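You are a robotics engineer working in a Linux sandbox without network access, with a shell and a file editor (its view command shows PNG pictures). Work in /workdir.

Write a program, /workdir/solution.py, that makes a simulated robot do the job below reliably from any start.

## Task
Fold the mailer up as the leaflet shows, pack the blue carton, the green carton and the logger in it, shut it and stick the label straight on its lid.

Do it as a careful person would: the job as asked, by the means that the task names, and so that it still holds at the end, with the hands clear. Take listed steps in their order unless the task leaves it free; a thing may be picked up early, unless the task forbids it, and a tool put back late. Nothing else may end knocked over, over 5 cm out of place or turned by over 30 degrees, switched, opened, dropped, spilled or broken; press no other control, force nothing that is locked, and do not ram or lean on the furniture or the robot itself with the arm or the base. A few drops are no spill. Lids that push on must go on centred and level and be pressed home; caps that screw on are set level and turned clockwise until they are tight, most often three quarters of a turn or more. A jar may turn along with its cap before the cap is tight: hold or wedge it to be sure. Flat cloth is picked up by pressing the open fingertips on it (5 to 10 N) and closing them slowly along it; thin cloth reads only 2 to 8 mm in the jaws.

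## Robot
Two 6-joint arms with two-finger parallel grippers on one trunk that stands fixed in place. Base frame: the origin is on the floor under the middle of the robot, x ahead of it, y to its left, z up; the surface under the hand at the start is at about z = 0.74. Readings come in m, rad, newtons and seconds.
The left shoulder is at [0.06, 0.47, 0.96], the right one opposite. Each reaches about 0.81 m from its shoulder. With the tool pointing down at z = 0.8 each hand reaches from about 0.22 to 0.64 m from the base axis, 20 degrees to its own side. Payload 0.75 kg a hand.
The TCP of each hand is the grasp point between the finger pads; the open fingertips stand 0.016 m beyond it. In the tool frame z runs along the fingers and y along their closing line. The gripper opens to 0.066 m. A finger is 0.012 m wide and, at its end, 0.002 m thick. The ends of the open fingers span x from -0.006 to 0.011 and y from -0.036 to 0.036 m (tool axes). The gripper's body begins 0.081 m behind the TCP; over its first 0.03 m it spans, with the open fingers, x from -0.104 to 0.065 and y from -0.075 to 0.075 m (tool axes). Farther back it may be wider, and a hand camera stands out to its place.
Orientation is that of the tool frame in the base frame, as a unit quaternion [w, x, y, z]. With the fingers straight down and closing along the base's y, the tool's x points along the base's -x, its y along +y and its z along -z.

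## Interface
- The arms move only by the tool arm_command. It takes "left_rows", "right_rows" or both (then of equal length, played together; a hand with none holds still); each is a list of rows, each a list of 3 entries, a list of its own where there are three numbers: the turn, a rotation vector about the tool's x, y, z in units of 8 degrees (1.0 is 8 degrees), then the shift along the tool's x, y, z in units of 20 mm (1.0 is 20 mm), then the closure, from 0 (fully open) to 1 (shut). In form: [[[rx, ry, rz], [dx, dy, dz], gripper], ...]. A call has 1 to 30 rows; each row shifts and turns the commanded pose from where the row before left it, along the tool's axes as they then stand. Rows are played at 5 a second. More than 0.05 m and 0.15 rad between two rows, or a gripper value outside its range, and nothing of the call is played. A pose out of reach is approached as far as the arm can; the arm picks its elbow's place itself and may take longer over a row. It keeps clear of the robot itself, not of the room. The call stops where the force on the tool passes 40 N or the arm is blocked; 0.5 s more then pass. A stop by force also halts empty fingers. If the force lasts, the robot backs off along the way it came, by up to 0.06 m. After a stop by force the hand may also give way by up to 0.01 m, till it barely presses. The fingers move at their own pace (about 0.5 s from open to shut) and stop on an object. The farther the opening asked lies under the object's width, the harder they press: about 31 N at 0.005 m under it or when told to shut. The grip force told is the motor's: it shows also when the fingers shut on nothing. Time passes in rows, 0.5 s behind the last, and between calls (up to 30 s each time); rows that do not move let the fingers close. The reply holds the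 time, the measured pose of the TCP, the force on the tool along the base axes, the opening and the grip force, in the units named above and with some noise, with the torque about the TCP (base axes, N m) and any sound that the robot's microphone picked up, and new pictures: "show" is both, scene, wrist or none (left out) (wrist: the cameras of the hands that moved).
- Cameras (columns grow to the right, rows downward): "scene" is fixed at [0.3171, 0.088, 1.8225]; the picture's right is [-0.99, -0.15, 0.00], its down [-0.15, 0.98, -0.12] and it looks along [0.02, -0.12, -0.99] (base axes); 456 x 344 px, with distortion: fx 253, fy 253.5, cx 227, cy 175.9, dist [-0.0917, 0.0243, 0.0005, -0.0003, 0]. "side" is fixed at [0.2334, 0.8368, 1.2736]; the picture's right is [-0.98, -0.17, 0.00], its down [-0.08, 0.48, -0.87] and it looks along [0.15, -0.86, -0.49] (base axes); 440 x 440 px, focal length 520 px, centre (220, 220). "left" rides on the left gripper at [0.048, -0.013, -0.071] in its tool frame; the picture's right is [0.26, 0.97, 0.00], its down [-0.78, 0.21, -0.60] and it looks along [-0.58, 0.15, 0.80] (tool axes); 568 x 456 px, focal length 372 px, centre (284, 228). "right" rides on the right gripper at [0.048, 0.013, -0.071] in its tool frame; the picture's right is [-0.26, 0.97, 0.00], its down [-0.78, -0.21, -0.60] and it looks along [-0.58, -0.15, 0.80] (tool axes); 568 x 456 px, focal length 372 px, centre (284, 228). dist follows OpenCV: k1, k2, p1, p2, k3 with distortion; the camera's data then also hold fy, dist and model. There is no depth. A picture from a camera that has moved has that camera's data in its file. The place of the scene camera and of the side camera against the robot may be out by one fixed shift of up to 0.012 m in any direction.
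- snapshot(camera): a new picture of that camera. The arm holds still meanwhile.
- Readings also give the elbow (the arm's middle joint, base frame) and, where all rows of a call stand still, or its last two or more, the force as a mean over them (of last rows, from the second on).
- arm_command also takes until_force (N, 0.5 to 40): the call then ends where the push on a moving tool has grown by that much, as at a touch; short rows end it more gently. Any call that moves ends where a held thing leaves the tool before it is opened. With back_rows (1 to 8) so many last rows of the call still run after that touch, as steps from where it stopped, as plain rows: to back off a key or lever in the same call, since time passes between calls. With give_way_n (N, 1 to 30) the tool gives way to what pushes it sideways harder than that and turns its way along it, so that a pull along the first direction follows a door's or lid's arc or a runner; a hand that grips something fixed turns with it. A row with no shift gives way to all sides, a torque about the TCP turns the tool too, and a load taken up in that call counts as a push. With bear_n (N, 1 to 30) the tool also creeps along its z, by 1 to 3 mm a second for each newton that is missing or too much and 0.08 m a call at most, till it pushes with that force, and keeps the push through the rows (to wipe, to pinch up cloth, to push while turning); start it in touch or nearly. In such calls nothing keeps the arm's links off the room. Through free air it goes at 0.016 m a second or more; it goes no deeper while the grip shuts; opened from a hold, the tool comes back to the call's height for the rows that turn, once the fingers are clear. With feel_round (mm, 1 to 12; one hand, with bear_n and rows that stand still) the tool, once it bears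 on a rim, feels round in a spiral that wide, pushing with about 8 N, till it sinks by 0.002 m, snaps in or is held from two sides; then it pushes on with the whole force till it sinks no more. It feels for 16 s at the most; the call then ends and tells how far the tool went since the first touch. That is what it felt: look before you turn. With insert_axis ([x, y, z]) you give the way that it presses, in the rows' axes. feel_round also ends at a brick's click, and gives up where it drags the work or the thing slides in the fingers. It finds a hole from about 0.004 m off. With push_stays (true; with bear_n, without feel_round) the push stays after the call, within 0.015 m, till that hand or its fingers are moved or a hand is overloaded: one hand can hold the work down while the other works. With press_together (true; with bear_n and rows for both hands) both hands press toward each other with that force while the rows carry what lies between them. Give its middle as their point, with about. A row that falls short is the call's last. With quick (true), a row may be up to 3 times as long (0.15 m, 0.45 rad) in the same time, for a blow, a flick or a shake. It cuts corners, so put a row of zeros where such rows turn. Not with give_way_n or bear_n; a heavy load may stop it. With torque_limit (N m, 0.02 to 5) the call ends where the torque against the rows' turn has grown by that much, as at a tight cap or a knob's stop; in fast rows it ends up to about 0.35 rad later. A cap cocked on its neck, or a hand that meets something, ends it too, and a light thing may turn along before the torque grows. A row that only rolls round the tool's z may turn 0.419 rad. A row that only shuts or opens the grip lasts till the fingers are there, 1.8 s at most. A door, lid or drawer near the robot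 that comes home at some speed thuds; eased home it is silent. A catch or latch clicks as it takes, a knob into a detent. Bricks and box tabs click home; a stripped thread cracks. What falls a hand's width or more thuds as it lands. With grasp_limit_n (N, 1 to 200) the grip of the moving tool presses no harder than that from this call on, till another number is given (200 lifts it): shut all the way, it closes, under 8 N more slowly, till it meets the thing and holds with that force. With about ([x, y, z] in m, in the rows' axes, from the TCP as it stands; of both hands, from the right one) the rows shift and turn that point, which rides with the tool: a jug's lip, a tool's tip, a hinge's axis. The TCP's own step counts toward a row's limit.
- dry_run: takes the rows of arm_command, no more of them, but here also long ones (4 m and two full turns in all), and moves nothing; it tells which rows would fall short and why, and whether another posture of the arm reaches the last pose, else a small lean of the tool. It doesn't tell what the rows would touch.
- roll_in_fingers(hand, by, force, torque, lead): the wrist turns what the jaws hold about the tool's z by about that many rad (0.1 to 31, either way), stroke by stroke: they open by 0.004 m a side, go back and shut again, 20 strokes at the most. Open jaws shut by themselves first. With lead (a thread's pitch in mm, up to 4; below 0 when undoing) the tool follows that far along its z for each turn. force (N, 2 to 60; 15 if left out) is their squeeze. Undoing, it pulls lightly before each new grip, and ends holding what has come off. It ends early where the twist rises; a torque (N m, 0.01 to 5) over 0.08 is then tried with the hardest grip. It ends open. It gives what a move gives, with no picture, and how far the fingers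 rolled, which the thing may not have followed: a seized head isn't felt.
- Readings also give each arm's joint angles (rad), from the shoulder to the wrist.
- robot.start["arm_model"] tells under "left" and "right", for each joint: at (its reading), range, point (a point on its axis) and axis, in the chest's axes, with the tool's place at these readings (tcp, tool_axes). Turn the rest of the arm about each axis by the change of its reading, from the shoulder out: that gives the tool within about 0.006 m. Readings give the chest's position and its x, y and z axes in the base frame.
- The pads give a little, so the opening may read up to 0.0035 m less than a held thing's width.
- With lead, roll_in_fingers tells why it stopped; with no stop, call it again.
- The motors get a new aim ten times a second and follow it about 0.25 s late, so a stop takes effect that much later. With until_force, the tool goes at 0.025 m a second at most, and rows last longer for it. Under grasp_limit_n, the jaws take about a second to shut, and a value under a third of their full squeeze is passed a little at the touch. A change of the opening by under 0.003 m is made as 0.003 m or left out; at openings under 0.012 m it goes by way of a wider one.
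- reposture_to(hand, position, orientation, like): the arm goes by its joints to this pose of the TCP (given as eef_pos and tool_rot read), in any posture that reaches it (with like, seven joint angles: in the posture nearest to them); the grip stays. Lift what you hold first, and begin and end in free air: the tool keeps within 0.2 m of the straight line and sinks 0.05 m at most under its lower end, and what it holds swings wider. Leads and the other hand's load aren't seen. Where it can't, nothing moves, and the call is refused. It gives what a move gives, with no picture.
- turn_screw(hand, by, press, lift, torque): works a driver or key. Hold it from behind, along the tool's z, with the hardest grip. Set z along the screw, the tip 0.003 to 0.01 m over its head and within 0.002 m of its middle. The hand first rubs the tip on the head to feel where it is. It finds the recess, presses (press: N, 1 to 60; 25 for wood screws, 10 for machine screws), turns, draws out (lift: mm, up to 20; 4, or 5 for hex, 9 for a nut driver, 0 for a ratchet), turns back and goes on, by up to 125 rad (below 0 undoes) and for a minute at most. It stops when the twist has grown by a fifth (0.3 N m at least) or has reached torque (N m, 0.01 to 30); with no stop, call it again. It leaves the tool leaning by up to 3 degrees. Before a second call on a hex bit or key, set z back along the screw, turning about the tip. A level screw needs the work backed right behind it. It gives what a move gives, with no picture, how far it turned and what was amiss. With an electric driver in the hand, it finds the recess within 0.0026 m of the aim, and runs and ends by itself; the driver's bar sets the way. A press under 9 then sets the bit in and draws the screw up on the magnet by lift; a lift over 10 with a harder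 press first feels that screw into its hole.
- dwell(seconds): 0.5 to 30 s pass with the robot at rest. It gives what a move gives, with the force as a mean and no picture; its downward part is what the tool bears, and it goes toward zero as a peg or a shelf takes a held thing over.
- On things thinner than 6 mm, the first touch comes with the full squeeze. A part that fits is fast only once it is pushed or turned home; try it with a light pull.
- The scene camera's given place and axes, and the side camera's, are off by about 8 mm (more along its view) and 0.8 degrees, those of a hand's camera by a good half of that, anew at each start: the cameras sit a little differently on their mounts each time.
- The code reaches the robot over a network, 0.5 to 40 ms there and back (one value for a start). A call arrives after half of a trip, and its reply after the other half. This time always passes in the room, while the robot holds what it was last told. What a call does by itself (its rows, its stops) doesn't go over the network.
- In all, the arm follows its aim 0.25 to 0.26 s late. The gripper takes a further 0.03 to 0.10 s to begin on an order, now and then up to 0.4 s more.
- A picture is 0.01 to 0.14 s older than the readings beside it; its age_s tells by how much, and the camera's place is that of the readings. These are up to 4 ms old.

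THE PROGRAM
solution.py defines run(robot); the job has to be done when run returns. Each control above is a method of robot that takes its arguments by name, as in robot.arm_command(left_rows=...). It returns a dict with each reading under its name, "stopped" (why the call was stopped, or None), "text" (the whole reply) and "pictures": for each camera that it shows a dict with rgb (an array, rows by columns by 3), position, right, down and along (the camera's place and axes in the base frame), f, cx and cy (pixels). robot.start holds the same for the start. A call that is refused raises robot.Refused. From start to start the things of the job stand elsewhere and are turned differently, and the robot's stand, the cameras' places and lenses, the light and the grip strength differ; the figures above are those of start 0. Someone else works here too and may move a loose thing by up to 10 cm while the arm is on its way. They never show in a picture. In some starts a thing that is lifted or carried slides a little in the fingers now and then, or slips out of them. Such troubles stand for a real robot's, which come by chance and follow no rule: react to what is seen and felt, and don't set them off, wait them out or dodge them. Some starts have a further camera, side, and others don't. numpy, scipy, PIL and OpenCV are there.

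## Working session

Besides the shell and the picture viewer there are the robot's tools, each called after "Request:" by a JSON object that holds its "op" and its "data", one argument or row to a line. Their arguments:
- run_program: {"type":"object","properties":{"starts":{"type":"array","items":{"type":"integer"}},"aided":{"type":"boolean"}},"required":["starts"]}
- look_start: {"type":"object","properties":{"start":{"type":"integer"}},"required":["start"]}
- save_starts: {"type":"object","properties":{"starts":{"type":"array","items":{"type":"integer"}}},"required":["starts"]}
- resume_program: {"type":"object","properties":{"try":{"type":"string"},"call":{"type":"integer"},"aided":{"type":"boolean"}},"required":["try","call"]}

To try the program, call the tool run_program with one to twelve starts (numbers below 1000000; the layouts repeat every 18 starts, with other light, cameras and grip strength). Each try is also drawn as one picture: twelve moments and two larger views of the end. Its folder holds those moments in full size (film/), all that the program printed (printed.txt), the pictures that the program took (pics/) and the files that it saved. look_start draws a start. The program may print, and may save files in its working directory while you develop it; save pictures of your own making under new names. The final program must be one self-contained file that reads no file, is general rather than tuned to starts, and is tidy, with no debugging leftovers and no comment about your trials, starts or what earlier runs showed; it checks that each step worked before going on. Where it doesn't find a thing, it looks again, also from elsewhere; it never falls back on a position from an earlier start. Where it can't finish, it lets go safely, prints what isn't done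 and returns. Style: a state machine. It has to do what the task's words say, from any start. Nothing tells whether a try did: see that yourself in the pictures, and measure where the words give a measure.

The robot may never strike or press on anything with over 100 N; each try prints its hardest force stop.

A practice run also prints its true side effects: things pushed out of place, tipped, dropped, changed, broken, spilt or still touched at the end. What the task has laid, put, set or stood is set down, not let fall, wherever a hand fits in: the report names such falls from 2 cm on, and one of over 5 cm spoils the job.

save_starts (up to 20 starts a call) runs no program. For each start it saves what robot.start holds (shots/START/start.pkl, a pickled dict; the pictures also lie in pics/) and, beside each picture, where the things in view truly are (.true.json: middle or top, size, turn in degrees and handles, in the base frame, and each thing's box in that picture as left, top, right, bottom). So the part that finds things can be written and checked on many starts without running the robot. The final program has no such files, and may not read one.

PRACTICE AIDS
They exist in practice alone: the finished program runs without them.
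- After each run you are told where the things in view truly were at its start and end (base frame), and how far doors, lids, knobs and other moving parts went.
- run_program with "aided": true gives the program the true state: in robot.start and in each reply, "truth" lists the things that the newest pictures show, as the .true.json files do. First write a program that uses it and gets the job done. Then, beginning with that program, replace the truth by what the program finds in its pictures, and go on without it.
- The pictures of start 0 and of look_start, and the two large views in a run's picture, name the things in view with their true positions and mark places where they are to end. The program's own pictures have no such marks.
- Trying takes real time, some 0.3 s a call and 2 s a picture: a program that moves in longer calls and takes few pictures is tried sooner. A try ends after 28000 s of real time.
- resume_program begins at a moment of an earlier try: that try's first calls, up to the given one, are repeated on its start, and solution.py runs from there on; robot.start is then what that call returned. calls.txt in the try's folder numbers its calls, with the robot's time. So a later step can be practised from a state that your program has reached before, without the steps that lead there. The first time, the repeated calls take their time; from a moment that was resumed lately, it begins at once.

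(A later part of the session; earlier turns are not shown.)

```bash
cd /workdir; cat dev/p2_arm.py; cat dev/p7_main.py
```

```text
# ---------------------------------------------------------------- the arms

JOINTS = [0, 1, 3, 4, 5, 6]
FRICTION = mm(2.2, 1.5, 7.2, 1.8, 2.8, 1.8)     # rad by which a joint trails its command
LOADED = mm(0.0, 1.65, 0.0, 0.0, 0.0, 0.0)      # more of that for each N m of the arm's weight
SAG = mm(0.0, 2.2, 2.0, 4.0, 2.5, 1.0)          # rad by which a joint yields to each N m of that weight
STIFFNESS = np.array([80.0, 250, 200, 70, 60, 12])     # N m for each rad
PLAY = np.radians([0.03, 0.03, 0.03, 0.12, 0.12, 0.2])     # what the calibration leaves unexplained
NO_PUSH = np.zeros(3)

Pose = namedtuple('Pose', 'p R opening push', defaults=[NO_PUSH])


class Arm:
    """Kinematics of one arm, its calibration, and an estimate of the command that it holds."""

    def __init__(self, start, hand):
        model, chest = start['arm_model'][hand], np.array(start['chest position'])
        self.hand = hand
        self.at = np.array(model['at'])[JOINTS]
        self.range = np.array(model['range'])[JOINTS]
        self.points = np.array(model['point'])[JOINTS] + chest
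        self.axes = np.array([unit(model['axis'][i]) for i in JOINTS])
        self.tcp = np.array(model['tcp']) + chest
        self.tool = Rotation.from_matrix(np.array(model['tool_axes']).T).as_matrix()
        self.offset, self.shift = np.zeros(6), np.zeros(3)
        along = unit([-0.578, SIDE[hand] * 0.153, 0.8016])
        right = unit(np.cross(along, Z))
        self.mount = (np.column_stack([right, np.cross(along, right), along]), mm(48, -SIDE[hand] * 12.7, -72))
        self.read(start)
        self.restart()
        self.opening = self.width

    def chain(self, q):
        R, t, points, axes = np.eye(3), np.zeros(3), [], []
        for point, axis, angle in zip(self.points, self.axes, q - self.at):
            points.append(R @ point + t)
            axes.append(R @ axis)
            turn = from_rotvec(axis * angle)
            t = t + R @ (point - turn @ point)
            R = R @ turn
        return R @ self.tcp + t, R @ self.tool, np.array(points), np.array(axes)

    def solve(self, p, R, q):
        """Joint angles near q that give the pose, and by how much they miss it."""
        for _ in range(60):
            p0, R0, points, axes = self.chain(q)
            error = np.r_[p - p0, 0.2 * to_rotvec(R @ R0.T)]
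            if np.linalg.norm(error) < 2e-5:
                break
            J = np.vstack([np.cross(axes, p0 - points).T, 0.2 * axes.T])
            step = J.T @ np.linalg.solve(J @ J.T + 1e-5 * np.eye(6), error)
            q = np.clip(q + step * min(1.0, 0.3 / np.abs(step).max()), self.range[:, 0], self.range[:, 1])
        return q, np.linalg.norm(error)

    def posture(self, p, R):
        """Joint angles, elbow up, for any number of poses, and the distance from the shoulder to the wrist."""
        upper, lower, hand = 0.3059, 0.3, 0.2
        reach = p - hand * R[..., 2] - self.points[1]
        span = np.linalg.norm(reach, axis=-1)
        level = np.hypot(reach[..., 0], reach[..., 1])
        out = reach * [1, 1, 0] / level[..., None]
        rise = np.arctan2(reach[..., 2], level) + np.arccos(np.clip((upper ** 2 + span ** 2 - lower ** 2) / (2 * upper * span), -1, 1))
        bend = np.arccos(np.clip((span ** 2 - upper ** 2 - lower ** 2) / (2 * upper * lower), -1, 1))
        forearm = out * np.cos(rise - bend)[..., None] + Z * np.sin(rise - bend)[..., None]
        axis = np.cross(forearm, R[..., 2])

        def turn(a, b, about):
            return -SIDE[self.hand] * np.arctan2((np.cross(a, b) * about).sum(-1), (a * b).sum(-1))

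        return np.stack([turn(X, out, Z), 1.3734 - rise, bend + 0.1974, turn(np.cross(Z, out), axis, forearm),
                         np.arccos((forearm * R[..., 2]).sum(-1)), turn(axis, R[..., 1], R[..., 2])], -1), span

    def strain(self, p, R):
        """How near poses are to what the arm can do: under 0 is at ease, 1 is at a limit."""
        q, span = self.posture(p, R)
        return np.max([(span - 0.568) / 0.022, (0.19 - span) / 0.04, (0.42 - q[..., 4]) / 0.16, (q[..., 4] - 2.0) / 0.15,
                       (np.abs(q[..., 3]) - 2.5) / 0.35, (np.abs(q[..., 5]) - 2.75) / 0.2], 0)

    def raised(self, p, R, height):
        """The position lifted to the height, and drawn toward the shoulder as far as that takes."""
        p = np.array([p[0], p[1], max(p[2], height)])
        while self.posture(p, R)[1] > 0.58:
            p -= 0.003 * unit((p - 0.2 * R[:, 2] - self.points[1]) * [1, 1, 0])
        return p

    def softness(self, q):
        """How far each joint sags, and how far it trails."""
        p, R, points, axes = self.chain(q)
        weights = ((1, 7.8, (points[1] + 2 * points[2]) / 3), (2, 7.4, (points[2] + points[4]) / 2),
                   (5, 8.8, 0.6 * points[4] + 0.4 * p - 0.01 * R[:, 0]))
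        load = sum(w * np.cross(axes, c - points)[:, 2] * (np.arange(6) <= last) for last, w, c in weights)
        return SAG * load, FRICTION + LOADED * np.abs(load)

    def restart(self):
        """After a stop, the command lies where the arm is."""
        self.aim, self.wound, self.command = self.q, self.q, self.q + self.softness(self.q)[0]
        self.lean, self.push, self.trust, self.planted = np.zeros(6), NO_PUSH, 0, False

    def read(self, reply):
        hand = self.hand
        self.q = self.solve(reply[hand + '_eef_pos'] + self.shift, from_quat(reply[hand + '_tool_rot']),
                            np.array(reply[hand + '_joint angles'])[JOINTS])[0]
        self.width = reply[hand + '_gripper_width']
        self.force = np.array(reply[hand + '_wrist_force'])

    def adjust(self, offset, shift, mount):
        """Take over a calibration: the joints' offsets, a shift of the whole arm and the camera's mount."""
        self.offset, self.mount = offset, mount
        self.shift, self.points, self.tcp = self.shift + shift, self.points + shift, self.tcp + shift

    def pose(self):
        """Where the tool truly is."""
        return self.chain(self.q + self.offset)[:2]

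    def aimed(self):
        """Where the tool was last sent."""
        return self.chain(self.aim + self.offset)[:2]

    def burden(self):
        """The force that the tool exerts beyond its planned push, to judge by how far it lags."""
        p, R, points, axes = self.chain(self.aim + self.offset)
        J = np.cross(axes, p + TIP * R[:, 2] - points).T
        return np.linalg.solve(J / STIFFNESS @ J.T, J @ (self.aim - self.q))

    def camera(self, q):
        p, R = self.chain(q + self.offset)[:2]
        return R @ self.mount[0], p + R @ self.mount[1]

    def settle(self, before):
        """After a move through free air, the joints' friction tells where the command must lie."""
        sag, friction = self.softness(self.q)
        self.trust += 1
        lag = self.command - sag - self.q
        sliding = (np.abs(self.q - before) > 0.002) & (np.abs(self.lean) > 0.9)
        lag += max(0.3, 1 / self.trust) * (np.where(sliding, self.lean * friction, np.clip(lag, -friction, friction)) - lag)
        self.command = self.q + sag + lag

    def rows(self, poses):
        """Rows that take the true tool through the poses, led ahead by the joints' friction, sag and push."""
        q, wound, lean, command, rows, plan = self.aim, self.wound, self.lean, self.command, [], []
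        p0, R0 = self.chain(command)[:2]
        for p, R, opening, push in poses:
            q, miss = self.solve(p, R, q + self.offset)
            if miss > 0.002:
                raise Setback(f'the {self.hand} hand cannot reach {np.round(p, 3)}')
            points, axes = self.chain(q)[2:]
            q = q - self.offset
            goal = q + np.cross(axes, p + TIP * R[:, 2] - points) @ push / STIFFNESS
            wound, lean = goal, lean if self.planted else np.clip(lean + (goal - wound) / 0.0008, -1, 1)
            sag, friction = self.softness(q)
            ahead = wound + lean * friction + sag
            p1, R1 = self.chain(ahead)[:2]
            excess = max(1.0, np.linalg.norm(p1 - p0) / 0.046, np.linalg.norm(to_rotvec(R0.T @ R1)) / 0.14)
            command = command + (ahead - command) / excess
            p1, R1 = self.chain(command)[:2]
            rows.append([(to_rotvec(R0.T @ R1) / np.radians(8)).tolist(), (R0.T @ (p1 - p0) / 0.02).tolist(),
                         float(np.clip(1 - opening / OPEN, 0, 1))])
            plan.append((q, wound, command, lean, push))
            p0, R0 = p1, R1
        return rows, plan


class Body:
    """Both arms and the cameras."""

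    def __init__(self, robot):
        self.robot = robot
        self.arms = {hand: Arm(robot.start, hand) for hand in HANDS}
        self.fixed = {name: camera_pose(picture) for name, picture in robot.start['pictures'].items()
                      if name not in HANDS}
        self.reply, self.clicks = robot.start, 0
        self.loads = {}     # for a hand that carries something, the pose in which it took it

    def listen(self, reply):
        self.clicks += sum(line.count('click') for line in reply.get('text', '').splitlines() if line.startswith('heard'))
        return reply

    def take(self, reply):
        self.reply = self.listen(reply)
        for arm in self.arms.values():
            arm.read(reply)

    def move(self, ways, step=0.025, turn=0.11, touching=False, rest=0, **options):
        """Take the hands, in step, through their waypoints: position, orientation, opening and, if any, push."""
        poses = {hand: [] for hand in ways}
        now = {hand: (*self.arms[hand].aimed(), self.arms[hand].opening, self.arms[hand].push) for hand in ways}
        for k in range(max(len(way) for way in ways.values())):
            goal = {hand: [a if b is None else b for a, b in zip(now[hand], (*way[min(k, len(way) - 1)], NO_PUSH))]
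                    for hand, way in ways.items()}
            turns = {hand: to_rotvec(goal[hand][1] @ now[hand][1].T) for hand in ways}
            count = max(1, *(int(np.ceil(max(np.linalg.norm(goal[hand][0] - now[hand][0]) / step,
                                             np.linalg.norm(goal[hand][3] - now[hand][3]) / 4,
                                             np.linalg.norm(turns[hand]) / turn) - 0.1)) for hand in ways))
            for hand in ways:
                (p0, R0, w0, f0), (p1, _, w1, f1) = now[hand], goal[hand]
                poses[hand] += [(p0 + (p1 - p0) * t, from_rotvec(turns[hand] * t) @ R0, w0 + (w1 - w0) * t, f0 + (f1 - f0) * t)
                                for t in np.arange(1, count + 1) / count]
            now = goal
        return self.play({hand: way + way[-1:] * rest for hand, way in poses.items()}, touching, options)

    def travel(self, goals, height):
        """Take the hands up to the height, over to their goals by the joints, and down."""
        ways = {}
        for hand, goal in goals.items():
            arm = self.arms[hand]
            p, R = arm.aimed()
            start = arm.solve(arm.raised(p, R, height), R, arm.aim + arm.offset)[0]
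            above = arm.raised(goal.p, goal.R, height)
            end = arm.solve(above, goal.R, arm.posture(above, goal.R)[0])[0]
            way = [arm.chain(start + (end - start) * t)[:2] for t in np.linspace(0, 1, 9)]
            ways[hand] = [Pose(arm.raised(p, R, height - 0.01), R, arm.opening if k == 0 else goal.opening)
                          for k, (p, R) in enumerate(way)] + [goal]
        return self.move(ways, step=0.03, turn=0.12)

    def play(self, poses, touching, options):
        """Send one row for each pose; go on where a call only ended because a flap gave way between the jaws."""
        while poses:
            plans = {hand: self.arms[hand].rows(way[:30]) for hand, way in poses.items()}
            before = {hand: self.arms[hand].q for hand in poses}
            try:
                self.take(self.robot.arm_command(**{hand + '_rows': plan[0] for hand, plan in plans.items()}, show='none', **options))
            except self.robot.Refused as refusal:
                raise Setback(f'a move was refused: {refusal}')
            stopped = self.reply['stopped']
            done = min(30, *(len(way) for way in poses.values()))
            gave = re.search(r'row (\d+).*held thing left', self.reply['text']) if touching or not self.loads else None
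            if gave:
                done = min(done, int(gave[1]))
            for hand, way in poses.items():
                arm = self.arms[hand]
                arm.aim, arm.wound, arm.command, arm.lean, arm.push = plans[hand][1][done - 1]
                arm.last, arm.opening = way[done - 1], way[done - 1][2]
            if stopped or 'out of reach' in self.reply['text']:
                pressing = {hand: [arm.last] * 2 for hand, arm in self.arms.items() if arm.planted}
                for hand in HANDS if stopped else poses:
                    self.arms[hand].restart()
                if not gave or (pressing and not self.play(pressing, False, {})):
                    return False
                for hand in pressing:
                    self.arms[hand].planted = True
                done -= done > 1
            elif not touching and done == max(len(way) for way in poses.values()):
                for hand in poses:
                    if not self.arms[hand].push.any():
                        self.arms[hand].settle(before[hand])
            poses = {hand: way[done:] for hand, way in poses.items() if way[done:]}
        return True

    def look(self, name):
        """A new picture, with the camera's calibrated pose."""
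        picture = prepare(self.listen(self.robot.snapshot(camera=name))['pictures'][name])
        picture['name'] = name
        if name in HANDS:
            picture['q'] = self.arms[name].q
        picture['pose'] = self.arms[name].camera(picture['q']) if name in HANDS else self.fixed[name]
        return picture


def run(robot):
    job = Job(robot)
    undone = job.work_through()
    job.finish()
    print('not done: ' + '; '.join(undone) if undone else 'the mailer is folded, packed, shut and labelled')
```

```bash
cd /workdir; sed -n 215,448p dev/p3_see.py
```

```text
        lines = pixels[:, None] + normals[:, None] * offsets[:, None]
        rise = sample(bright, lines + normals[:, None]) - sample(bright, lines - normals[:, None])
        targets, normals = pixels + normals * offsets[rise.argmax(1)][:, None], normals * (rise.max(1, keepdims=True) > 10)
        shift = least_squares(lambda s: ((outline(s)[0] - targets) * normals).sum(1), shift, loss='soft_l1', x_scale=0.001).x
    return shift


def calibrate(body, pictures, place):
    """Calibrate the arms and the cameras on pictures of the flat blank, and return its place."""
    matches = [(picture, align_camera(picture, place)) for picture in pictures]
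    matches = [match for match in matches if len(match[1].cut) > 55]
    if any(sum(match[0]['name'] == hand for match in matches) < 4 for hand in HANDS):
        raise Setback('the blank was not seen well enough')
    mounts = {hand: nudged(arm.mount, find_fingertips(arm, [p for p in pictures if p['name'] == hand]), np.zeros(3))
              for hand, arm in body.arms.items()}

    middle = {hand: mm(450, SIDE[hand] * 300, 900) for hand in HANDS}     # where the readings are truest
    postures = {hand: arm.posture(middle[hand], DOWN)[0] for hand, arm in body.arms.items()}

    def unpack(x):
        arms = {}
        for (hand, arm), part in zip(body.arms.items(), x[3:33].reshape(2, 15)):
            offset = np.radians([0.8, 0.4, 0.4, 2.2, 1.8, 2.5]) * part[:6]
            shift = mm(2, 2.7, 1.2) * part[6:9] + middle[hand] - arm.chain(postures[hand] + offset)[0]
            arms[hand] = (offset, shift, nudged(mounts[hand], 0.0007 * part[9:12], 0.4 * part[12:]))
        return arms

    def cameras(x):
        arms, poses = unpack(x), []
        for (picture, _), part in zip(matches, x[33:].reshape(-1, 6)):
            if picture['name'] in HANDS:
                offset, shift, mount = arms[picture['name']]
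                p, R = body.arms[picture['name']].chain(picture['q'] + offset + PLAY * part)[:2]
                poses.append((R @ mount[0], p + shift + R @ mount[1]))
            else:
                poses.append(nudged(picture['pose'], 0.008 * part[:3], 0.8 * part[3:]))
        return place + x[:3] * [0.02, 0.02, 3], poses

    def misfit(x):
        where, poses = cameras(x)
        return np.concatenate([x] + [((project(picture, seen_from(where, pose), edges.flat) - edges.pixels) * edges.normals).sum(1)
                                     for (picture, edges), pose in zip(matches, poses)])

    x = least_squares(misfit, np.zeros(33 + 6 * len(matches)), max_nfev=7).x
    where, poses = cameras(x)
    for hand, calibration in unpack(x).items():
        body.arms[hand].adjust(*calibration)
    body.fixed.update({match[0]['name']: pose for match, pose in zip(matches, poses) if match[0]['name'] not in HANDS})
    return where


def fit_mailer(pictures, place, angles, creases, reaches):
    """Refine the mailer's place, the angles of these creases and the cameras' poses."""
    count = 3 + len(creases)

    def unpack(x):
        return place + x[:3] * [0.01, 0.01, 4], {**angles, **{name: angles[name] + 5 * d for name, d in zip(creases, x[3:])}}

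    def model(x):
        where, bent = unpack(x)
        return [seen_from(where, nudged(picture['pose'], part[:3] * 0.001, part[3:] * (0.2 if picture['name'] in HANDS else 0.03)))
                for picture, part in zip(pictures, x[count:].reshape(-1, 6))], bent

    x = fit_edges(pictures, model, count + 6 * len(pictures), reaches)
    return *unpack(x), model(x)[0]


def likeness(pictures, poses, angles):
    """How well the mailer, folded so, explains the pictures: card inside its outline, and cut edges where it has them."""
    score = 0
    for picture, pose in zip(pictures, poses):
        mask, edges = edges_in_view(picture, pose, angles)
        score += cv2.sumElems((picture['card'] - picture['bare']) * mask)[0]
        if edges.cut.any():
            score += 15 * sample(picture['near_ridge'], edges.pixels[None, edges.cut]).sum()
    return score


def mismatch(pictures, poses, angles):
    """The share of the mailer's outline that the pictures contradict."""
    wrong = right = 0
    for picture, pose in zip(pictures, poses):
        edges = edges_in_view(picture, pose, angles)[1]
        if not edges.cut.all():
            scale = 0.005 * picture['f'] / np.linalg.norm(pose[1]) + 1
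            inner, outer = (sample(picture['card'] - picture['bare'], (edges.pixels + d * edges.normals)[None, ~edges.cut], 0)
                            for d in (-scale, scale))
            wrong += ((inner < -0.5) & (outer < -0.5) | (outer > 0.5)).sum()
            right += ((inner > 0.5) & (outer < -0.5)).sum()
    return (wrong + 3) / (wrong + right + 3)


def search_mailer(pictures, place, angles):
    """The place within 0.16 m where most of the mailer falls on card in the pictures."""
    points = folded(angles, EDGE_PANELS[::6], (EDGE_POINTS - 0.005 * EDGE_OUTWARD)[::6])
    shifts = np.stack(np.meshgrid(*[np.arange(-0.16, 0.161, 0.01)] * 2, [0]), -1).reshape(-1, 3)
    places = shifts + place + np.arange(-48, 49, 6)[:, None, None] * Z
    scores = [sum(sample(picture['card'] - 2 * picture['bare'],
                         project(picture, picture['pose'], (origin(place) + shifts)[:, None] + points @ rot(Z, yaw).T), 0).sum(1)
                  for picture in pictures) for yaw in places[:, 0, 2]]
    return places.reshape(-1, 3)[np.argmax(scores)]


def loose_creases(angles):
    """The creases that are free to give a little, and whose angles the pictures show."""
    held = {'lid', 'tuck', 'left wing', 'right wing'} if angles['lid'] > 80 else set()
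    for hand in HANDS:
        parts = ('top', 'inner', 'outer', 'front ear', 'back ear')
        held |= {f'{hand} {part}' for part in parts[:5 if rolled(angles, hand) else 2 if angles[hand + ' outer'] > 20 else 1]}
    return [name for name in angles if name not in held]


def find_mailer(pictures, place, angles, outcomes):
    """The mailer's place and crease angles, and the mismatch that remains.

    outcomes lists the changes that the last act may have made to the angles, the intended one first.
    """
    def refine(place, start):
        start = {**angles, **start}
        place, start, poses = fit_mailer(pictures, place, start, [name for name in loose_creases(start) if name in outcomes[0]], (20, 12, 6))
        tried = [start] + [{**rest, **outcome} for rest in (angles, start) for outcome in outcomes[1:]]
        best = max(tried, key=lambda bent: likeness(pictures, poses, bent) + 150 * (bent is start))
        place, best, poses = fit_mailer(pictures, place, best, loose_creases(best), (9, 5, 3, 3))
        return place, best, mismatch(pictures, poses, best), likeness(pictures, poses, best)

    fits = [refine(place, outcomes[0])]
    if fits[0][2] > 0.06:
        fits += [refine(start, guess) for guess in ([outcomes[0], {}] if outcomes[0] else [{}])
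                 for start in (place, search_mailer(pictures, place, {**angles, **guess}))]
    return max(fits, key=lambda fit: fit[3])[:3]


def colour_of(picture, name):
    """How much each pixel looks like a thing: over 0.5 is its own colour."""
    r, g, b = cv2.split(picture['smooth'])
    if name == 'label':
        level = np.median(r[picture['table'] > 0]) if picture['table'].any() else 150
        return cv2.morphologyEx(np.minimum(r / level, 1.5) * (r > 0.97 * g) / 2, cv2.MORPH_CLOSE, np.ones((5, 5)))
    own = {'blue carton': b > 1.12 * np.maximum(g, 1.5 * r) + 6, 'green carton': g > 1.8 * np.maximum(r, b) + 10,
           'logger': r > 1.55 * np.maximum(g, 2 * b) + 15}[name]
    return cv2.GaussianBlur(own.astype(np.float32), (0, 0), 0.8)


def corners(size, centre=(0, 0, 0)):
    """The corners of a box, from millimetres; the first four go round its top."""
    return mm(*centre) + mm(*size) / 2 * [(a, b, c) for c in (1, -1) for a, b in ((1, 1), (1, -1), (-1, -1), (-1, 1))]


def fit_box(pictures, name, size, thing, shifts, turns, reaches=(24, 14, 8, 5, 3)):
    """Fit a box's outline to a thing's colour, and tell the share of the outline that is found.

    shifts (mm) and turns (degrees) say how far it may lie from the given pose, along and about its own axes.
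    """
    def points_of(x, points):
        p, R = model(x)
        return points @ R.T + p

    def model(x):
        return Thing(thing.p + thing.R @ (x[:3] * mm(*shifts)), thing.R @ from_rotvec(np.radians(x[3:] * turns)))

    x, box, colours = np.zeros(6), corners(size), [colour_of(picture, name) for picture in pictures]
    for reach in reaches:
        matches, count = [], 0
        for picture, colour in zip(pictures, colours):
            hull = box[cv2.convexHull(project(picture, picture['pose'], points_of(x, box)).astype(np.float32), returnPoints=False)[:, 0]]
            points = np.vstack([np.linspace(a, b, 2 + int(np.linalg.norm(b - a) / 0.003))[1:-1] for a, b in zip(hull, np.roll(hull, -1, 0))])
            along = np.vstack([np.tile(b - a, (int(np.linalg.norm(b - a) / 0.003), 1)) for a, b in zip(hull, np.roll(hull, -1, 0))])
            pixels, ahead = project(picture, picture['pose'], points_of(x, np.array([points, points + 1e-3 * along])))
            normals = (ahead - pixels)[:, ::-1] * [1, -1] / (np.linalg.norm(ahead - pixels, axis=1, keepdims=True) + 1e-12)
            offsets = np.arange(-reach - 2, reach + 2.1, 0.5)
            profile = sample(colour, pixels[:, None] + normals[:, None] * offsets[:, None], 0)
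            drop = (profile[:, 2:-6] - profile[:, 6:-2]) * (profile[:, :-8] > 0.53) * (1 - 0.4 * (offsets[4:-4] / reach) ** 2)
            targets = pixels + normals * offsets[4:-4][drop.argmax(1), None]
            good = (drop.max(1) > 0.2) & (targets > 3).all(1) & (targets < np.array(colour.shape[::-1]) - 4).all(1)
            matches.append((picture, points[good], targets[good], normals[good]))
            count += len(points)

        def misfit(x):
            return np.concatenate([((project(picture, picture['pose'], points_of(x, points)) - targets) * normals).sum(1)
                                   for picture, points, targets, normals in matches])

        x = robust_step(misfit, robust_step(misfit, x, reach), reach)
    return model(x), (np.abs(misfit(x)) < 1.5).sum() / count


def find_item(picture, name):
    """An item's pose, length, width and height as it lies, or None; only a near view tells that it lies on its side."""
    length, width, height = ITEMS[name]
    doubt, fits = 0.1 if picture['pose'][1][2] < TABLE + 0.24 else 1, []
    for size in ((length, width, height), (length, height, width)):
        place, score = match_shape(picture, colour_of(picture, name), (BOARD[2] + 0.8 * size[2]) / 1000,
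                                   [(corners((length + 6, size[1] + 6, 0))[:4], 1)], range(0, 180, 6), 0.003)
        if score > 0.04:
            guess = Thing(origin(place) + mm(0, 0, BOARD[2] + size[2] / 2), rot(Z, place[2]))
            item, share = fit_box([picture], name, np.subtract(size, 0.4), guess, (15, 15, 3), (0, 0, 10))
            if share > 0.4:
                fits.append((share - doubt * (size[2] != height), (item, size)))
    return max(fits, key=lambda fit: fit[0], default=(0, None))[1]


def find_label(picture):
    """The pose of the label on its feeder, with x away from its free end, which faces the robot, or None."""
    brightness = colour_of(picture, 'label') - 0.6 * (picture['smooth'][..., 1] < 0.5 * np.percentile(picture['smooth'][..., 1], 80))
    place, score = match_shape(picture, brightness, FEEDER[2] / 1000,
                               [(corners(FEEDER, FEEDER_AT)[:4], -0.5), (corners(LABEL)[:4], 1)], range(-84, 85, 6))
    label, share = fit_box([picture], 'label', LABEL, Thing(origin(place) + mm(0, 0, FEEDER[2]), rot(Z, place[2])),
                           (10, 10, 1), (0, 0, 8), (12, 8, 5, 3))
    return (label, LABEL) if score > 0.2 and share > 0.6 else None


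def shows_inside(pictures, place, name):
    """Whether an item's colour shows through the mailer's open top."""
    rim = corners((105, 176, 0), (0, 0, 57))[:4]
    return sum((colour_of(picture, name) * paint(picture, [project(picture, seen_from(place, picture['pose']), rim)])).sum()
               for picture in pictures) > 150


def table_cells(height=0.0):
    xs, ys = FIRST_CELL[0] + CELL * np.arange(140), FIRST_CELL[1] + CELL * np.arange(240)
    return np.stack(np.meshgrid(xs, ys, [TABLE + height], indexing='ij'), -1)[:, :, 0]


def find_taken(pictures, middle):
    """The cells of the table that no picture shows as bare top or as card, and those of the board round the middle item."""
    cells = table_cells()
    free = cells[..., 0] < 0.255
    for picture in pictures:
        bare = cv2.morphologyEx(picture['card'] + picture['table'], cv2.MORPH_CLOSE, np.ones((3, 3)))
        seen = sample(bare, project(picture, picture['pose'], cells), 0) > 0.5
        free |= cv2.morphologyEx(seen.astype(np.uint8), cv2.MORPH_OPEN, cv2.getStructuringElement(cv2.MORPH_ELLIPSE, (15, 15))) > 0
    board = (np.abs((cells - middle.p) @ middle.R)[..., :2] < mm(*BOARD[:2]) / 2).all(-1)
    return board | (cv2.morphologyEx((~free).astype(np.uint8), cv2.MORPH_OPEN, np.ones((5, 5))) > 0)
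```

```bash
cd /workdir; cat dev/devjob2.py; cat dev/peek.py; cat dev/cold.py; cat dev/mkck.py
```

```text
import pickle, time, traceback, base64, zlib
np.set_printoptions(linewidth=200,suppress=True,precision=1)
class Spy:
    def __init__(s,robot): s.rb=robot; s.start=robot.start; s.Refused=robot.Refused; s.n=0; s.shots=0; s.truth={}; s.fresh=set(); s.note(robot.start)
    def note(s,r):
        for t in r.get('truth') or []: s.truth[t['name']]=t; s.fresh.add(t['name'])
        for l in r.get('text','').split('\n'):
            if ': [' not in l and not l.startswith(('time_s','left_gr','right_gr','left_hand','taken')) and l.strip() and 'picture' not in l and 'stops so far' not in l and 'held thing left' not in l: print('   >',s.n,l[:160])
        return r
    def __getattr__(s,k):
        f=getattr(s.rb,k)
        def g(**kw):
            s.n+=1; s.shots+=k=='snapshot'; return s.note(f(**kw))
        return g
NAMES={'front':'front wall','back':'back wall','lid':'lid','tuck':'tuck flap'}
for _h in HANDS: NAMES.update({_h+' '+a:_h+' '+b for a,b in (('back ear','back ear'),('front ear','front ear'),('wing','lid wing'),('outer','outer wall'),('top','wall top'),('inner','inner wall'))})
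def short(n): return n.replace('right ','R').replace('left ','L').replace('front ear','fe').replace('back ear','be').replace('outer','o').replace('top','t').replace('inner','i').replace('wing','w')
GAUGE=np.zeros(3)
def true_place(spy): m=spy.truth['mailer']; return np.array([*m['centre'][:2],wrap(m['yaw']+90.,180)])+GAUGE
def true_angles(spy): return {k:spy.truth['mailer '+v]['now'] for k,v in NAMES.items() if 'mailer '+v in spy.truth}
def true_thing(spy,name):
    t=spy.truth[name]; return Thing(np.array(t['centre'])+GAUGE,rot(Z,wrap(t['yaw']+90.,180) if name=='label' else t['yaw']))
PLACE=None; ONLY=(); FINE=False; TRIES=None; ANGLES={}; CKPT=None; UNTIL=None; TRACE=False; SKIP=(); PEEK=(); TAIL=3
def _pack(v):
    if isinstance(v,(Thing,Pose)): return ('!'+type(v).__name__,tuple(v))
    if isinstance(v,dict): return {k:_pack(x) for k,x in v.items()}
    return v
def _unpack(v):
    if isinstance(v,tuple) and len(v)==2 and isinstance(v[0],str) and v[0][0]=='!': return globals()[v[0][1:]](*v[1])
    if isinstance(v,dict): return {k:_unpack(x) for k,x in v.items()}
    return v
def yaw_of(R): return np.degrees(np.arctan2(R[1,0],R[0,0]))
class Dev(Job):
    """logs and checkpoints; the truth is only printed"""
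    log=[]; state=None; shown={}; seen=[]
    def look(s,name):
        p=super().look(name); p['shot']=s.robot.shots; s.seen=s.seen[-2:]+[p]; return p
    def record(s,kind,pictures,**more):
        keep=('name','pose','q','f','fy','cx','cy','dist','shot','position','right','down','along')
        s.log.append(dict(kind=kind,n=s.robot.n,state=s.state,attempt=s.attempt,pictures=[{k:p[k] for k in keep if k in p} for p in pictures],
            truth=dict(s.robot.truth),fresh=set(s.robot.fresh),place=s.place,angles=dict(s.angles),hands={h:(*a.pose(),a.width) for h,a in s.arms.items()},gauge=GAUGE.copy(),**_pack(more))); s.robot.fresh=set()
    def calibrate_on_blank(s):
        super().calibrate_on_blank(); s.record('survey',s.pictures[:-len(s.fixed)])
        if s.robot.truth: GAUGE[:2]=(s.place-true_place(s.robot))[:2]; print('  gauge',GAUGE*1000,s.place-true_place(s.robot))
    def inspect(s,outcomes=({},)):
        before=(s.place,dict(s.angles)); n=s.robot.shots
        try: super().inspect(outcomes)
        finally: s.record('inspect',s.pictures,before=before,outcomes=outcomes)
        a=true_angles(s.robot); ch=[k for k,v in s.angles.items() if abs(v-s.shown.get(k,0))>2.5 or abs(a.get(k,0)-s.shown.get(k+'!',0))>5]
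        s.shown={**s.shown,**{k:s.angles[k] for k in ch},**{k+'!':a.get(k,0) for k in ch}}
        print(f'  [{s.robot.n}]',' '.join(f'{short(k)}={s.angles[k]:.0f}'+(f'({a[k]:.0f})' if k in a else '') for k in ch),'|',s.place*[1000,1000,1],
              (s.place-true_place(s.robot))*[1000,1000,1] if a else '','AGAIN'*(s.robot.shots>n+3))
    def confirm(s,hands):
        ok=super().confirm(hands); s.record('confirm',s.seen[-2:],ok=ok)
        if not ok: print('  DOUBT')
        return ok
    def end_walls(s,hand):
        r=super().end_walls(hand); s.record('walls',s.seen[-2:]); a=true_angles(s.robot); print('  walls',r,[a.get(k) for k in ('front','back','left back ear','left front ear','right back ear','right front ear')]); return r
    def spot(s,name,picture):
        ok=super().spot(name,picture); s.record('spot',[picture],name=name,ok=ok)
        if not ok: print('  NOT SEEN',name)
        elif name in s.robot.truth:
            t=relative(s.things[name],true_thing(s.robot,name)); print('  spot',name,t.p*1000,'%.1f'%wrap(yaw_of(t.R),360 if name=='label' else 180),'SIDE'*(s.sizes[name]!=ITEMS.get(name,LABEL)))
        return ok
    def sight_held(s,hand,name,held,camera,*a):
        try: new=super().sight_held(hand,name,held,camera,*a)
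        finally: s.record('held',s.seen[-1:],name=name,held=held)
        d=relative(new,held); print('  held',name,d.p*1000,np.degrees(to_rotvec(d.R)),end='')
        print(' err',(absolute(new,Thing(*s.arms[hand].pose())).p-true_thing(s.robot,name).p)@rot(Z,s.place[2])*1000) if s.robot.truth else print()
        return new
    def packed(s,name):
        ok=super().packed(name)
        if ok and s.robot.truth:
            for n in ITEMS:
                t=relative(true_thing(s.robot,n),Thing(origin(s.place),rot(Z,s.place[2])))
                if abs(t.p[1])<0.09 and (n==name or name=='logger'): print('  in',n,t.p*1000,'%.0f'%wrap(yaw_of(t.R),180),'tilt',s.robot.truth[n]['tilt'])
        return ok
    def labelled(s):
        ok=super().labelled()
        if ok:
            print('  label seen at',s.label_at,end=' ')
            if s.robot.truth: t=relative(true_thing(s.robot,'label'),Thing(origin(s.place),rot(Z,s.place[2]))); print('true',t.p*1000,'%.0f'%wrap(yaw_of(t.R),180),s.robot.truth['label']['foot_top_z'],end='')
            print()
        return ok
    def bring(s,acts,later=None):
        act=super().bring(acts,later)
        if len(acts)>1: print('  by',HANDS[acts.index(act)])
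        return act
    def slide(s,goal): print('  slide',goal*[1000,1000,1]); super().slide(goal)
    def drag(s,goal): print('  drag',goal*[1000,1000,1]); super().drag(goal)
    def move(s,ways,**k):
        ok=super().move(ways,**k)
        if TRACE and s.place is not None and (k.get('touching') or not ok):
            for h in ways:
                a=s.arms[h]; e=1000*(a.pose()[0]-a.last[0])@rot(Z,s.place[2])*[1,SIDE[h],1]; print('     ',s.robot.n,h[0],'tip',s.fingertip(h),'err',e,'F',a.force,'w %.1f'%(a.width*1000))
        return ok
    def work(s,hand,way,**k):
        if FINE and len(way)>1 and s.rehearsed is None and s.state.startswith(PEEK):
            for i,pose in enumerate(way): s.work(hand,[pose],**{**k,'rest':k.get('rest',0)*(i==len(way)-1)})
            return
        super().work(hand,way,**k)
        if s.rehearsed is None and s.state and s.state.startswith(PEEK):
            for c in ('scene',*HANDS): s.look(c)
            a=true_angles(s.robot); m=s.robot.truth['mailer']
            print('     ',s.robot.n,hand[0],' '.join(f'{short(k)}={a[k]:.0f}' for k in a if abs(a[k])>3 and (not ONLY or short(k) in ONLY)),'|',(true_place(s.robot)-s.place)*[1000,1000,1],m['tilt'],
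                  *[f'{h[0]}{s.fingertip(h)}{1000*(s.arms[h].pose()[0]-s.arms[h].aimed()[0])@rot(Z,s.place[2])*[1,SIDE[h],1]} w{s.arms[h].width*1000:.0f}' for h in HANDS])
    def save(s):
        d={k:v for k,v in s.__dict__.items() if k not in ('robot','reply','room','arms','log','pictures','seen')}
        pickle.dump(dict(gauge=GAUGE,n=s.robot.n,truth=s.robot.truth,d=_pack(d),arms={h:{k:tuple(v) if k=='last' else v for k,v in a.__dict__.items()} for h,a in s.arms.items()},room=s.room.layers),open(f'ck_{s.robot.n}.pkl','wb'))
    def load(s):
        c=min((pickle.loads(zlib.decompress(base64.b64decode(k))) for k in CKPT),key=lambda c:sum(np.abs(c['arms'][h]['q']-s.arms[h].q).sum() for h in HANDS)); s.robot.n=c['n']; GAUGE[:]=c['gauge']; s.robot.truth=c['truth'] if s.robot.truth else {}; s.__dict__.update(_unpack(c['d']))
        for h,v in c['arms'].items(): a=Arm.__new__(Arm); a.__dict__.update(v); s.arms[h]=a
        s.room=Room.__new__(Room); s.room.arms=s.arms; s.room.layers=c['room']
        if c.get('cold'):
            for a in s.arms.values(): a.read(s.robot.start); a.restart(); a.opening=a.width
            s.robot.truth={k:v for k,v in s.robot.truth.items() if not k.startswith('mailer ')}
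            for n in (*HANDS,'scene'): s.look(n)
            if s.state.startswith(('pack','fold the left wing','fold the right wing','bend','shut','stick','smooth')):
                s.angles.update(front=89,back=89,**{h+' '+k:v for h in HANDS for k,v in (('outer',90),('top',81),('inner',98),('front ear',90),('back ear',90))})
            s.place=np.array(PLACE)/[1000,1000,1] if PLACE else true_place(s.robot); s.angles.update(true_angles(s.robot)); s.angles.update(ANGLES)
            if not PLACE: s.inspect()
        if not s.things: s.things={n:true_thing(s.robot,n) for n in (*ITEMS,'label')}
        s.pictures=[s.look(n) for n in (*HANDS,'scene')]
    def states(s):
        states=super().states(); names=[x.name for x in states]
        return [x for x in states[names.index(s.state) if s.state else 0:names.index(UNTIL) if UNTIL else None] if x.name not in SKIP]
    def achieve(s,state):
        s.state=state.name
        if s.room: s.save()
        print(s.robot.n,state.name); super().achieve(state._replace(tries=TRIES or state.tries))
def run(robot):
    import contextlib
    with open('out.txt','w',buffering=1) as f, contextlib.redirect_stdout(f): run2(robot)
    print(''.join(open('out.txt').readlines()[-TAIL:]))
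def run2(robot):
    job=Dev(Spy(robot)); t0=time.time(); undone='?'
    try:
        if CKPT: job.load()
        undone=job.work_through()
        if UNTIL and not undone: job.state=UNTIL; job.save()
        else: job.finish()
    except Exception: print(traceback.format_exc()[-700:])
    pickle.dump(job.log,open('log.pkl','wb')); print('undone',undone[:1],'calls',job.robot.n,'real %.0f s'%(time.time()-t0))
def run(robot):
    job=Dev(Spy(robot)); c=pickle.loads(zlib.decompress(base64.b64decode(CKPT[0])))
    GAUGE[:]=c['gauge']; job.fixed=c['d']['fixed']
    for h,v in c['arms'].items(): job.arms[h].__dict__.update(v); job.arms[h].read(robot.start)
    for n in ('scene',*HANDS): job.look(n)
    job.place=true_place(job.robot); a=true_angles(job.robot)
    print(job.place*[1000,1000,1],job.robot.truth['mailer']['tilt'],{short(k):v for k,v in a.items()})
    for h in HANDS: print(h,job.fingertip(h,-1),job.fingertip(h,1),job.arms[h].force,job.arms[h].width,robot.start[h+'_gripper_force'])
    print(robot.start['stopped'],robot.start['text'][:300])
from vz import *
from vz import _unpack
def cold(run):
    c=pickle.load(open(glob.glob(f'/workdir/runs/{run}/ck_*.pkl')[0],'rb')); n=int(run.split('start')[1])
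    class R0: start=pickle.load(open(f'/workdir/shots/{n}/start.pkl','rb'))
    j=Job(R0); raw={h:Arm(R0.start,h) for h in HANDS}; rel={}
    for h in HANDS:
        Rc,pc=camera_pose(R0.start['pictures'][h]); R=from_quat(R0.start[h+'_tool_rot']); rel[h]=(R.T@Rotation.from_matrix(Rc).as_matrix(),R.T@(pc-R0.start[h+'_eef_pos']))
    j.__dict__.update(_unpack(c['d']))
    for h,v in c['arms'].items(): j.arms[h].__dict__.update(v)
    j.room=Room.__new__(Room); j.room.arms=j.arms; j.room.layers=c['room']
    def pic(k):
        p=prepare(picture(glob.glob(f'/workdir/runs/{run}/pics/{k:03d}_*.png')[0])); name=p['name']
        if name in HANDS:
            a=raw[name]; Rc,pc=camera_pose(p); Rc=Rotation.from_matrix(Rc).as_matrix(); Rm,pm=rel[name]; R=Rc@Rm.T; t=pc-R@pm
            p['q']=a.solve(t,R,a.posture(t,R)[0])[0]
        p['pose']=j.arms[name].camera(p['q']) if name in HANDS else j.fixed[name]
        return p
    return j,pic
BOX=dict(front=89,back=89,lid=0,tuck=13,**{h+' '+k:v for h in HANDS for k,v in (('outer',90),('top',81),('inner',98),('front ear',90),('back ear',90),('wing',85))})
"""mkck.py RUN 'state' call : checkpoint for a try of the final build, rebuilt from its pictures"""
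from vz import *
from vz import _pack
run,state,call=sys.argv[1],sys.argv[2],int(sys.argv[3]); n=int(run.split('start')[1])
class R0:
    start=pickle.load(open(f'/workdir/shots/{n}/start.pkl','rb'))
files=iter(shots(run))
class Replay(Job):
    def fly(s,goals): pass
    def look(s,name):
        p=prepare(picture(next(files))); assert p['name']==name,(p['file'],name)
        if name in HANDS:
            a=s.raw[name]; Rc,pc=camera_pose(p); Rc=Rotation.from_matrix(Rc).as_matrix(); Rm,pm=s.rel[name]; R=Rc@Rm.T; t=pc-R@pm
            p['q']=a.solve(t,R,a.posture(t,R)[0])[0]
        p['pose']=s.arms[name].camera(p['q']) if name in HANDS else s.fixed[name]
        return p
j=Replay(R0); j.raw={h:Arm(R0.start,h) for h in HANDS}; j.rel={}
for h in HANDS:
    Rc,pc=camera_pose(R0.start['pictures'][h]); R=from_quat(R0.start[h+'_tool_rot']); j.rel[h]=(R.T@Rotation.from_matrix(Rc).as_matrix(),R.T@(pc-R0.start[h+'_eef_pos']))
j.survey()
T={t['name']:t for f in glob.glob(f'/workdir/shots/{n}/pics/*.true.json') for t in json.load(open(f))['things']}
gauge=np.r_[j.place[:2]-T['mailer']['centre'][:2],0]
print(run,'place',j.place*[1000,1000,1],'gauge',gauge*1000,'grip',j.grip); [print(' ',h,np.degrees(a.offset),a.shift*1000) for h,a in j.arms.items()]
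j.state=state
d={k:v for k,v in j.__dict__.items() if k not in ('robot','reply','room','arms','log','pictures','seen','raw','rel')}
pickle.dump(dict(cold=True,gauge=gauge,n=call,truth=T,d=_pack(d),arms={h:dict(a.__dict__) for h,a in j.arms.items()},room=j.room.layers),open(f'/workdir/runs/{run}/ck_{call}.pkl','wb'))
```

```bash
cd /workdir; cat dev/show2.py; python3 dev/show2.py 102_start104 609 611 613 615; ls runs | tail -22; ls runs/102_start1*/ck_* runs/102_start9*/ck_*
```

```text
from vz import *
import sys
ims=[]
for a in sys.argv[1:]:
    if '_' in a: run=a; continue
    f=glob.glob(f'/workdir/runs/{run}/pics/{int(a):03d}_*.png')[0]; im=canvas(picture(f),1,1.8)
    im=np.ascontiguousarray(im[::-1,::-1]); cv2.putText(im,run[-3:]+' '+f.split('/')[-1][:-4],(5,20),0,0.7,(255,255,0),2); ims.append(im)
sheet(ims,4,390)
099_start95
100_start89
101_start91
102_start100
102_start101
102_start102
102_start103
102_start104
102_start105
102_start106
102_start107
102_start96
102_start97
102_start98
102_start99
104_start96
105_start96
106_start96
107_start96
108_start96
109_start96
110_start103
runs/102_start101/ck_567.pkl
runs/102_start103/ck_337.pkl
runs/102_start96/ck_566.pkl
```

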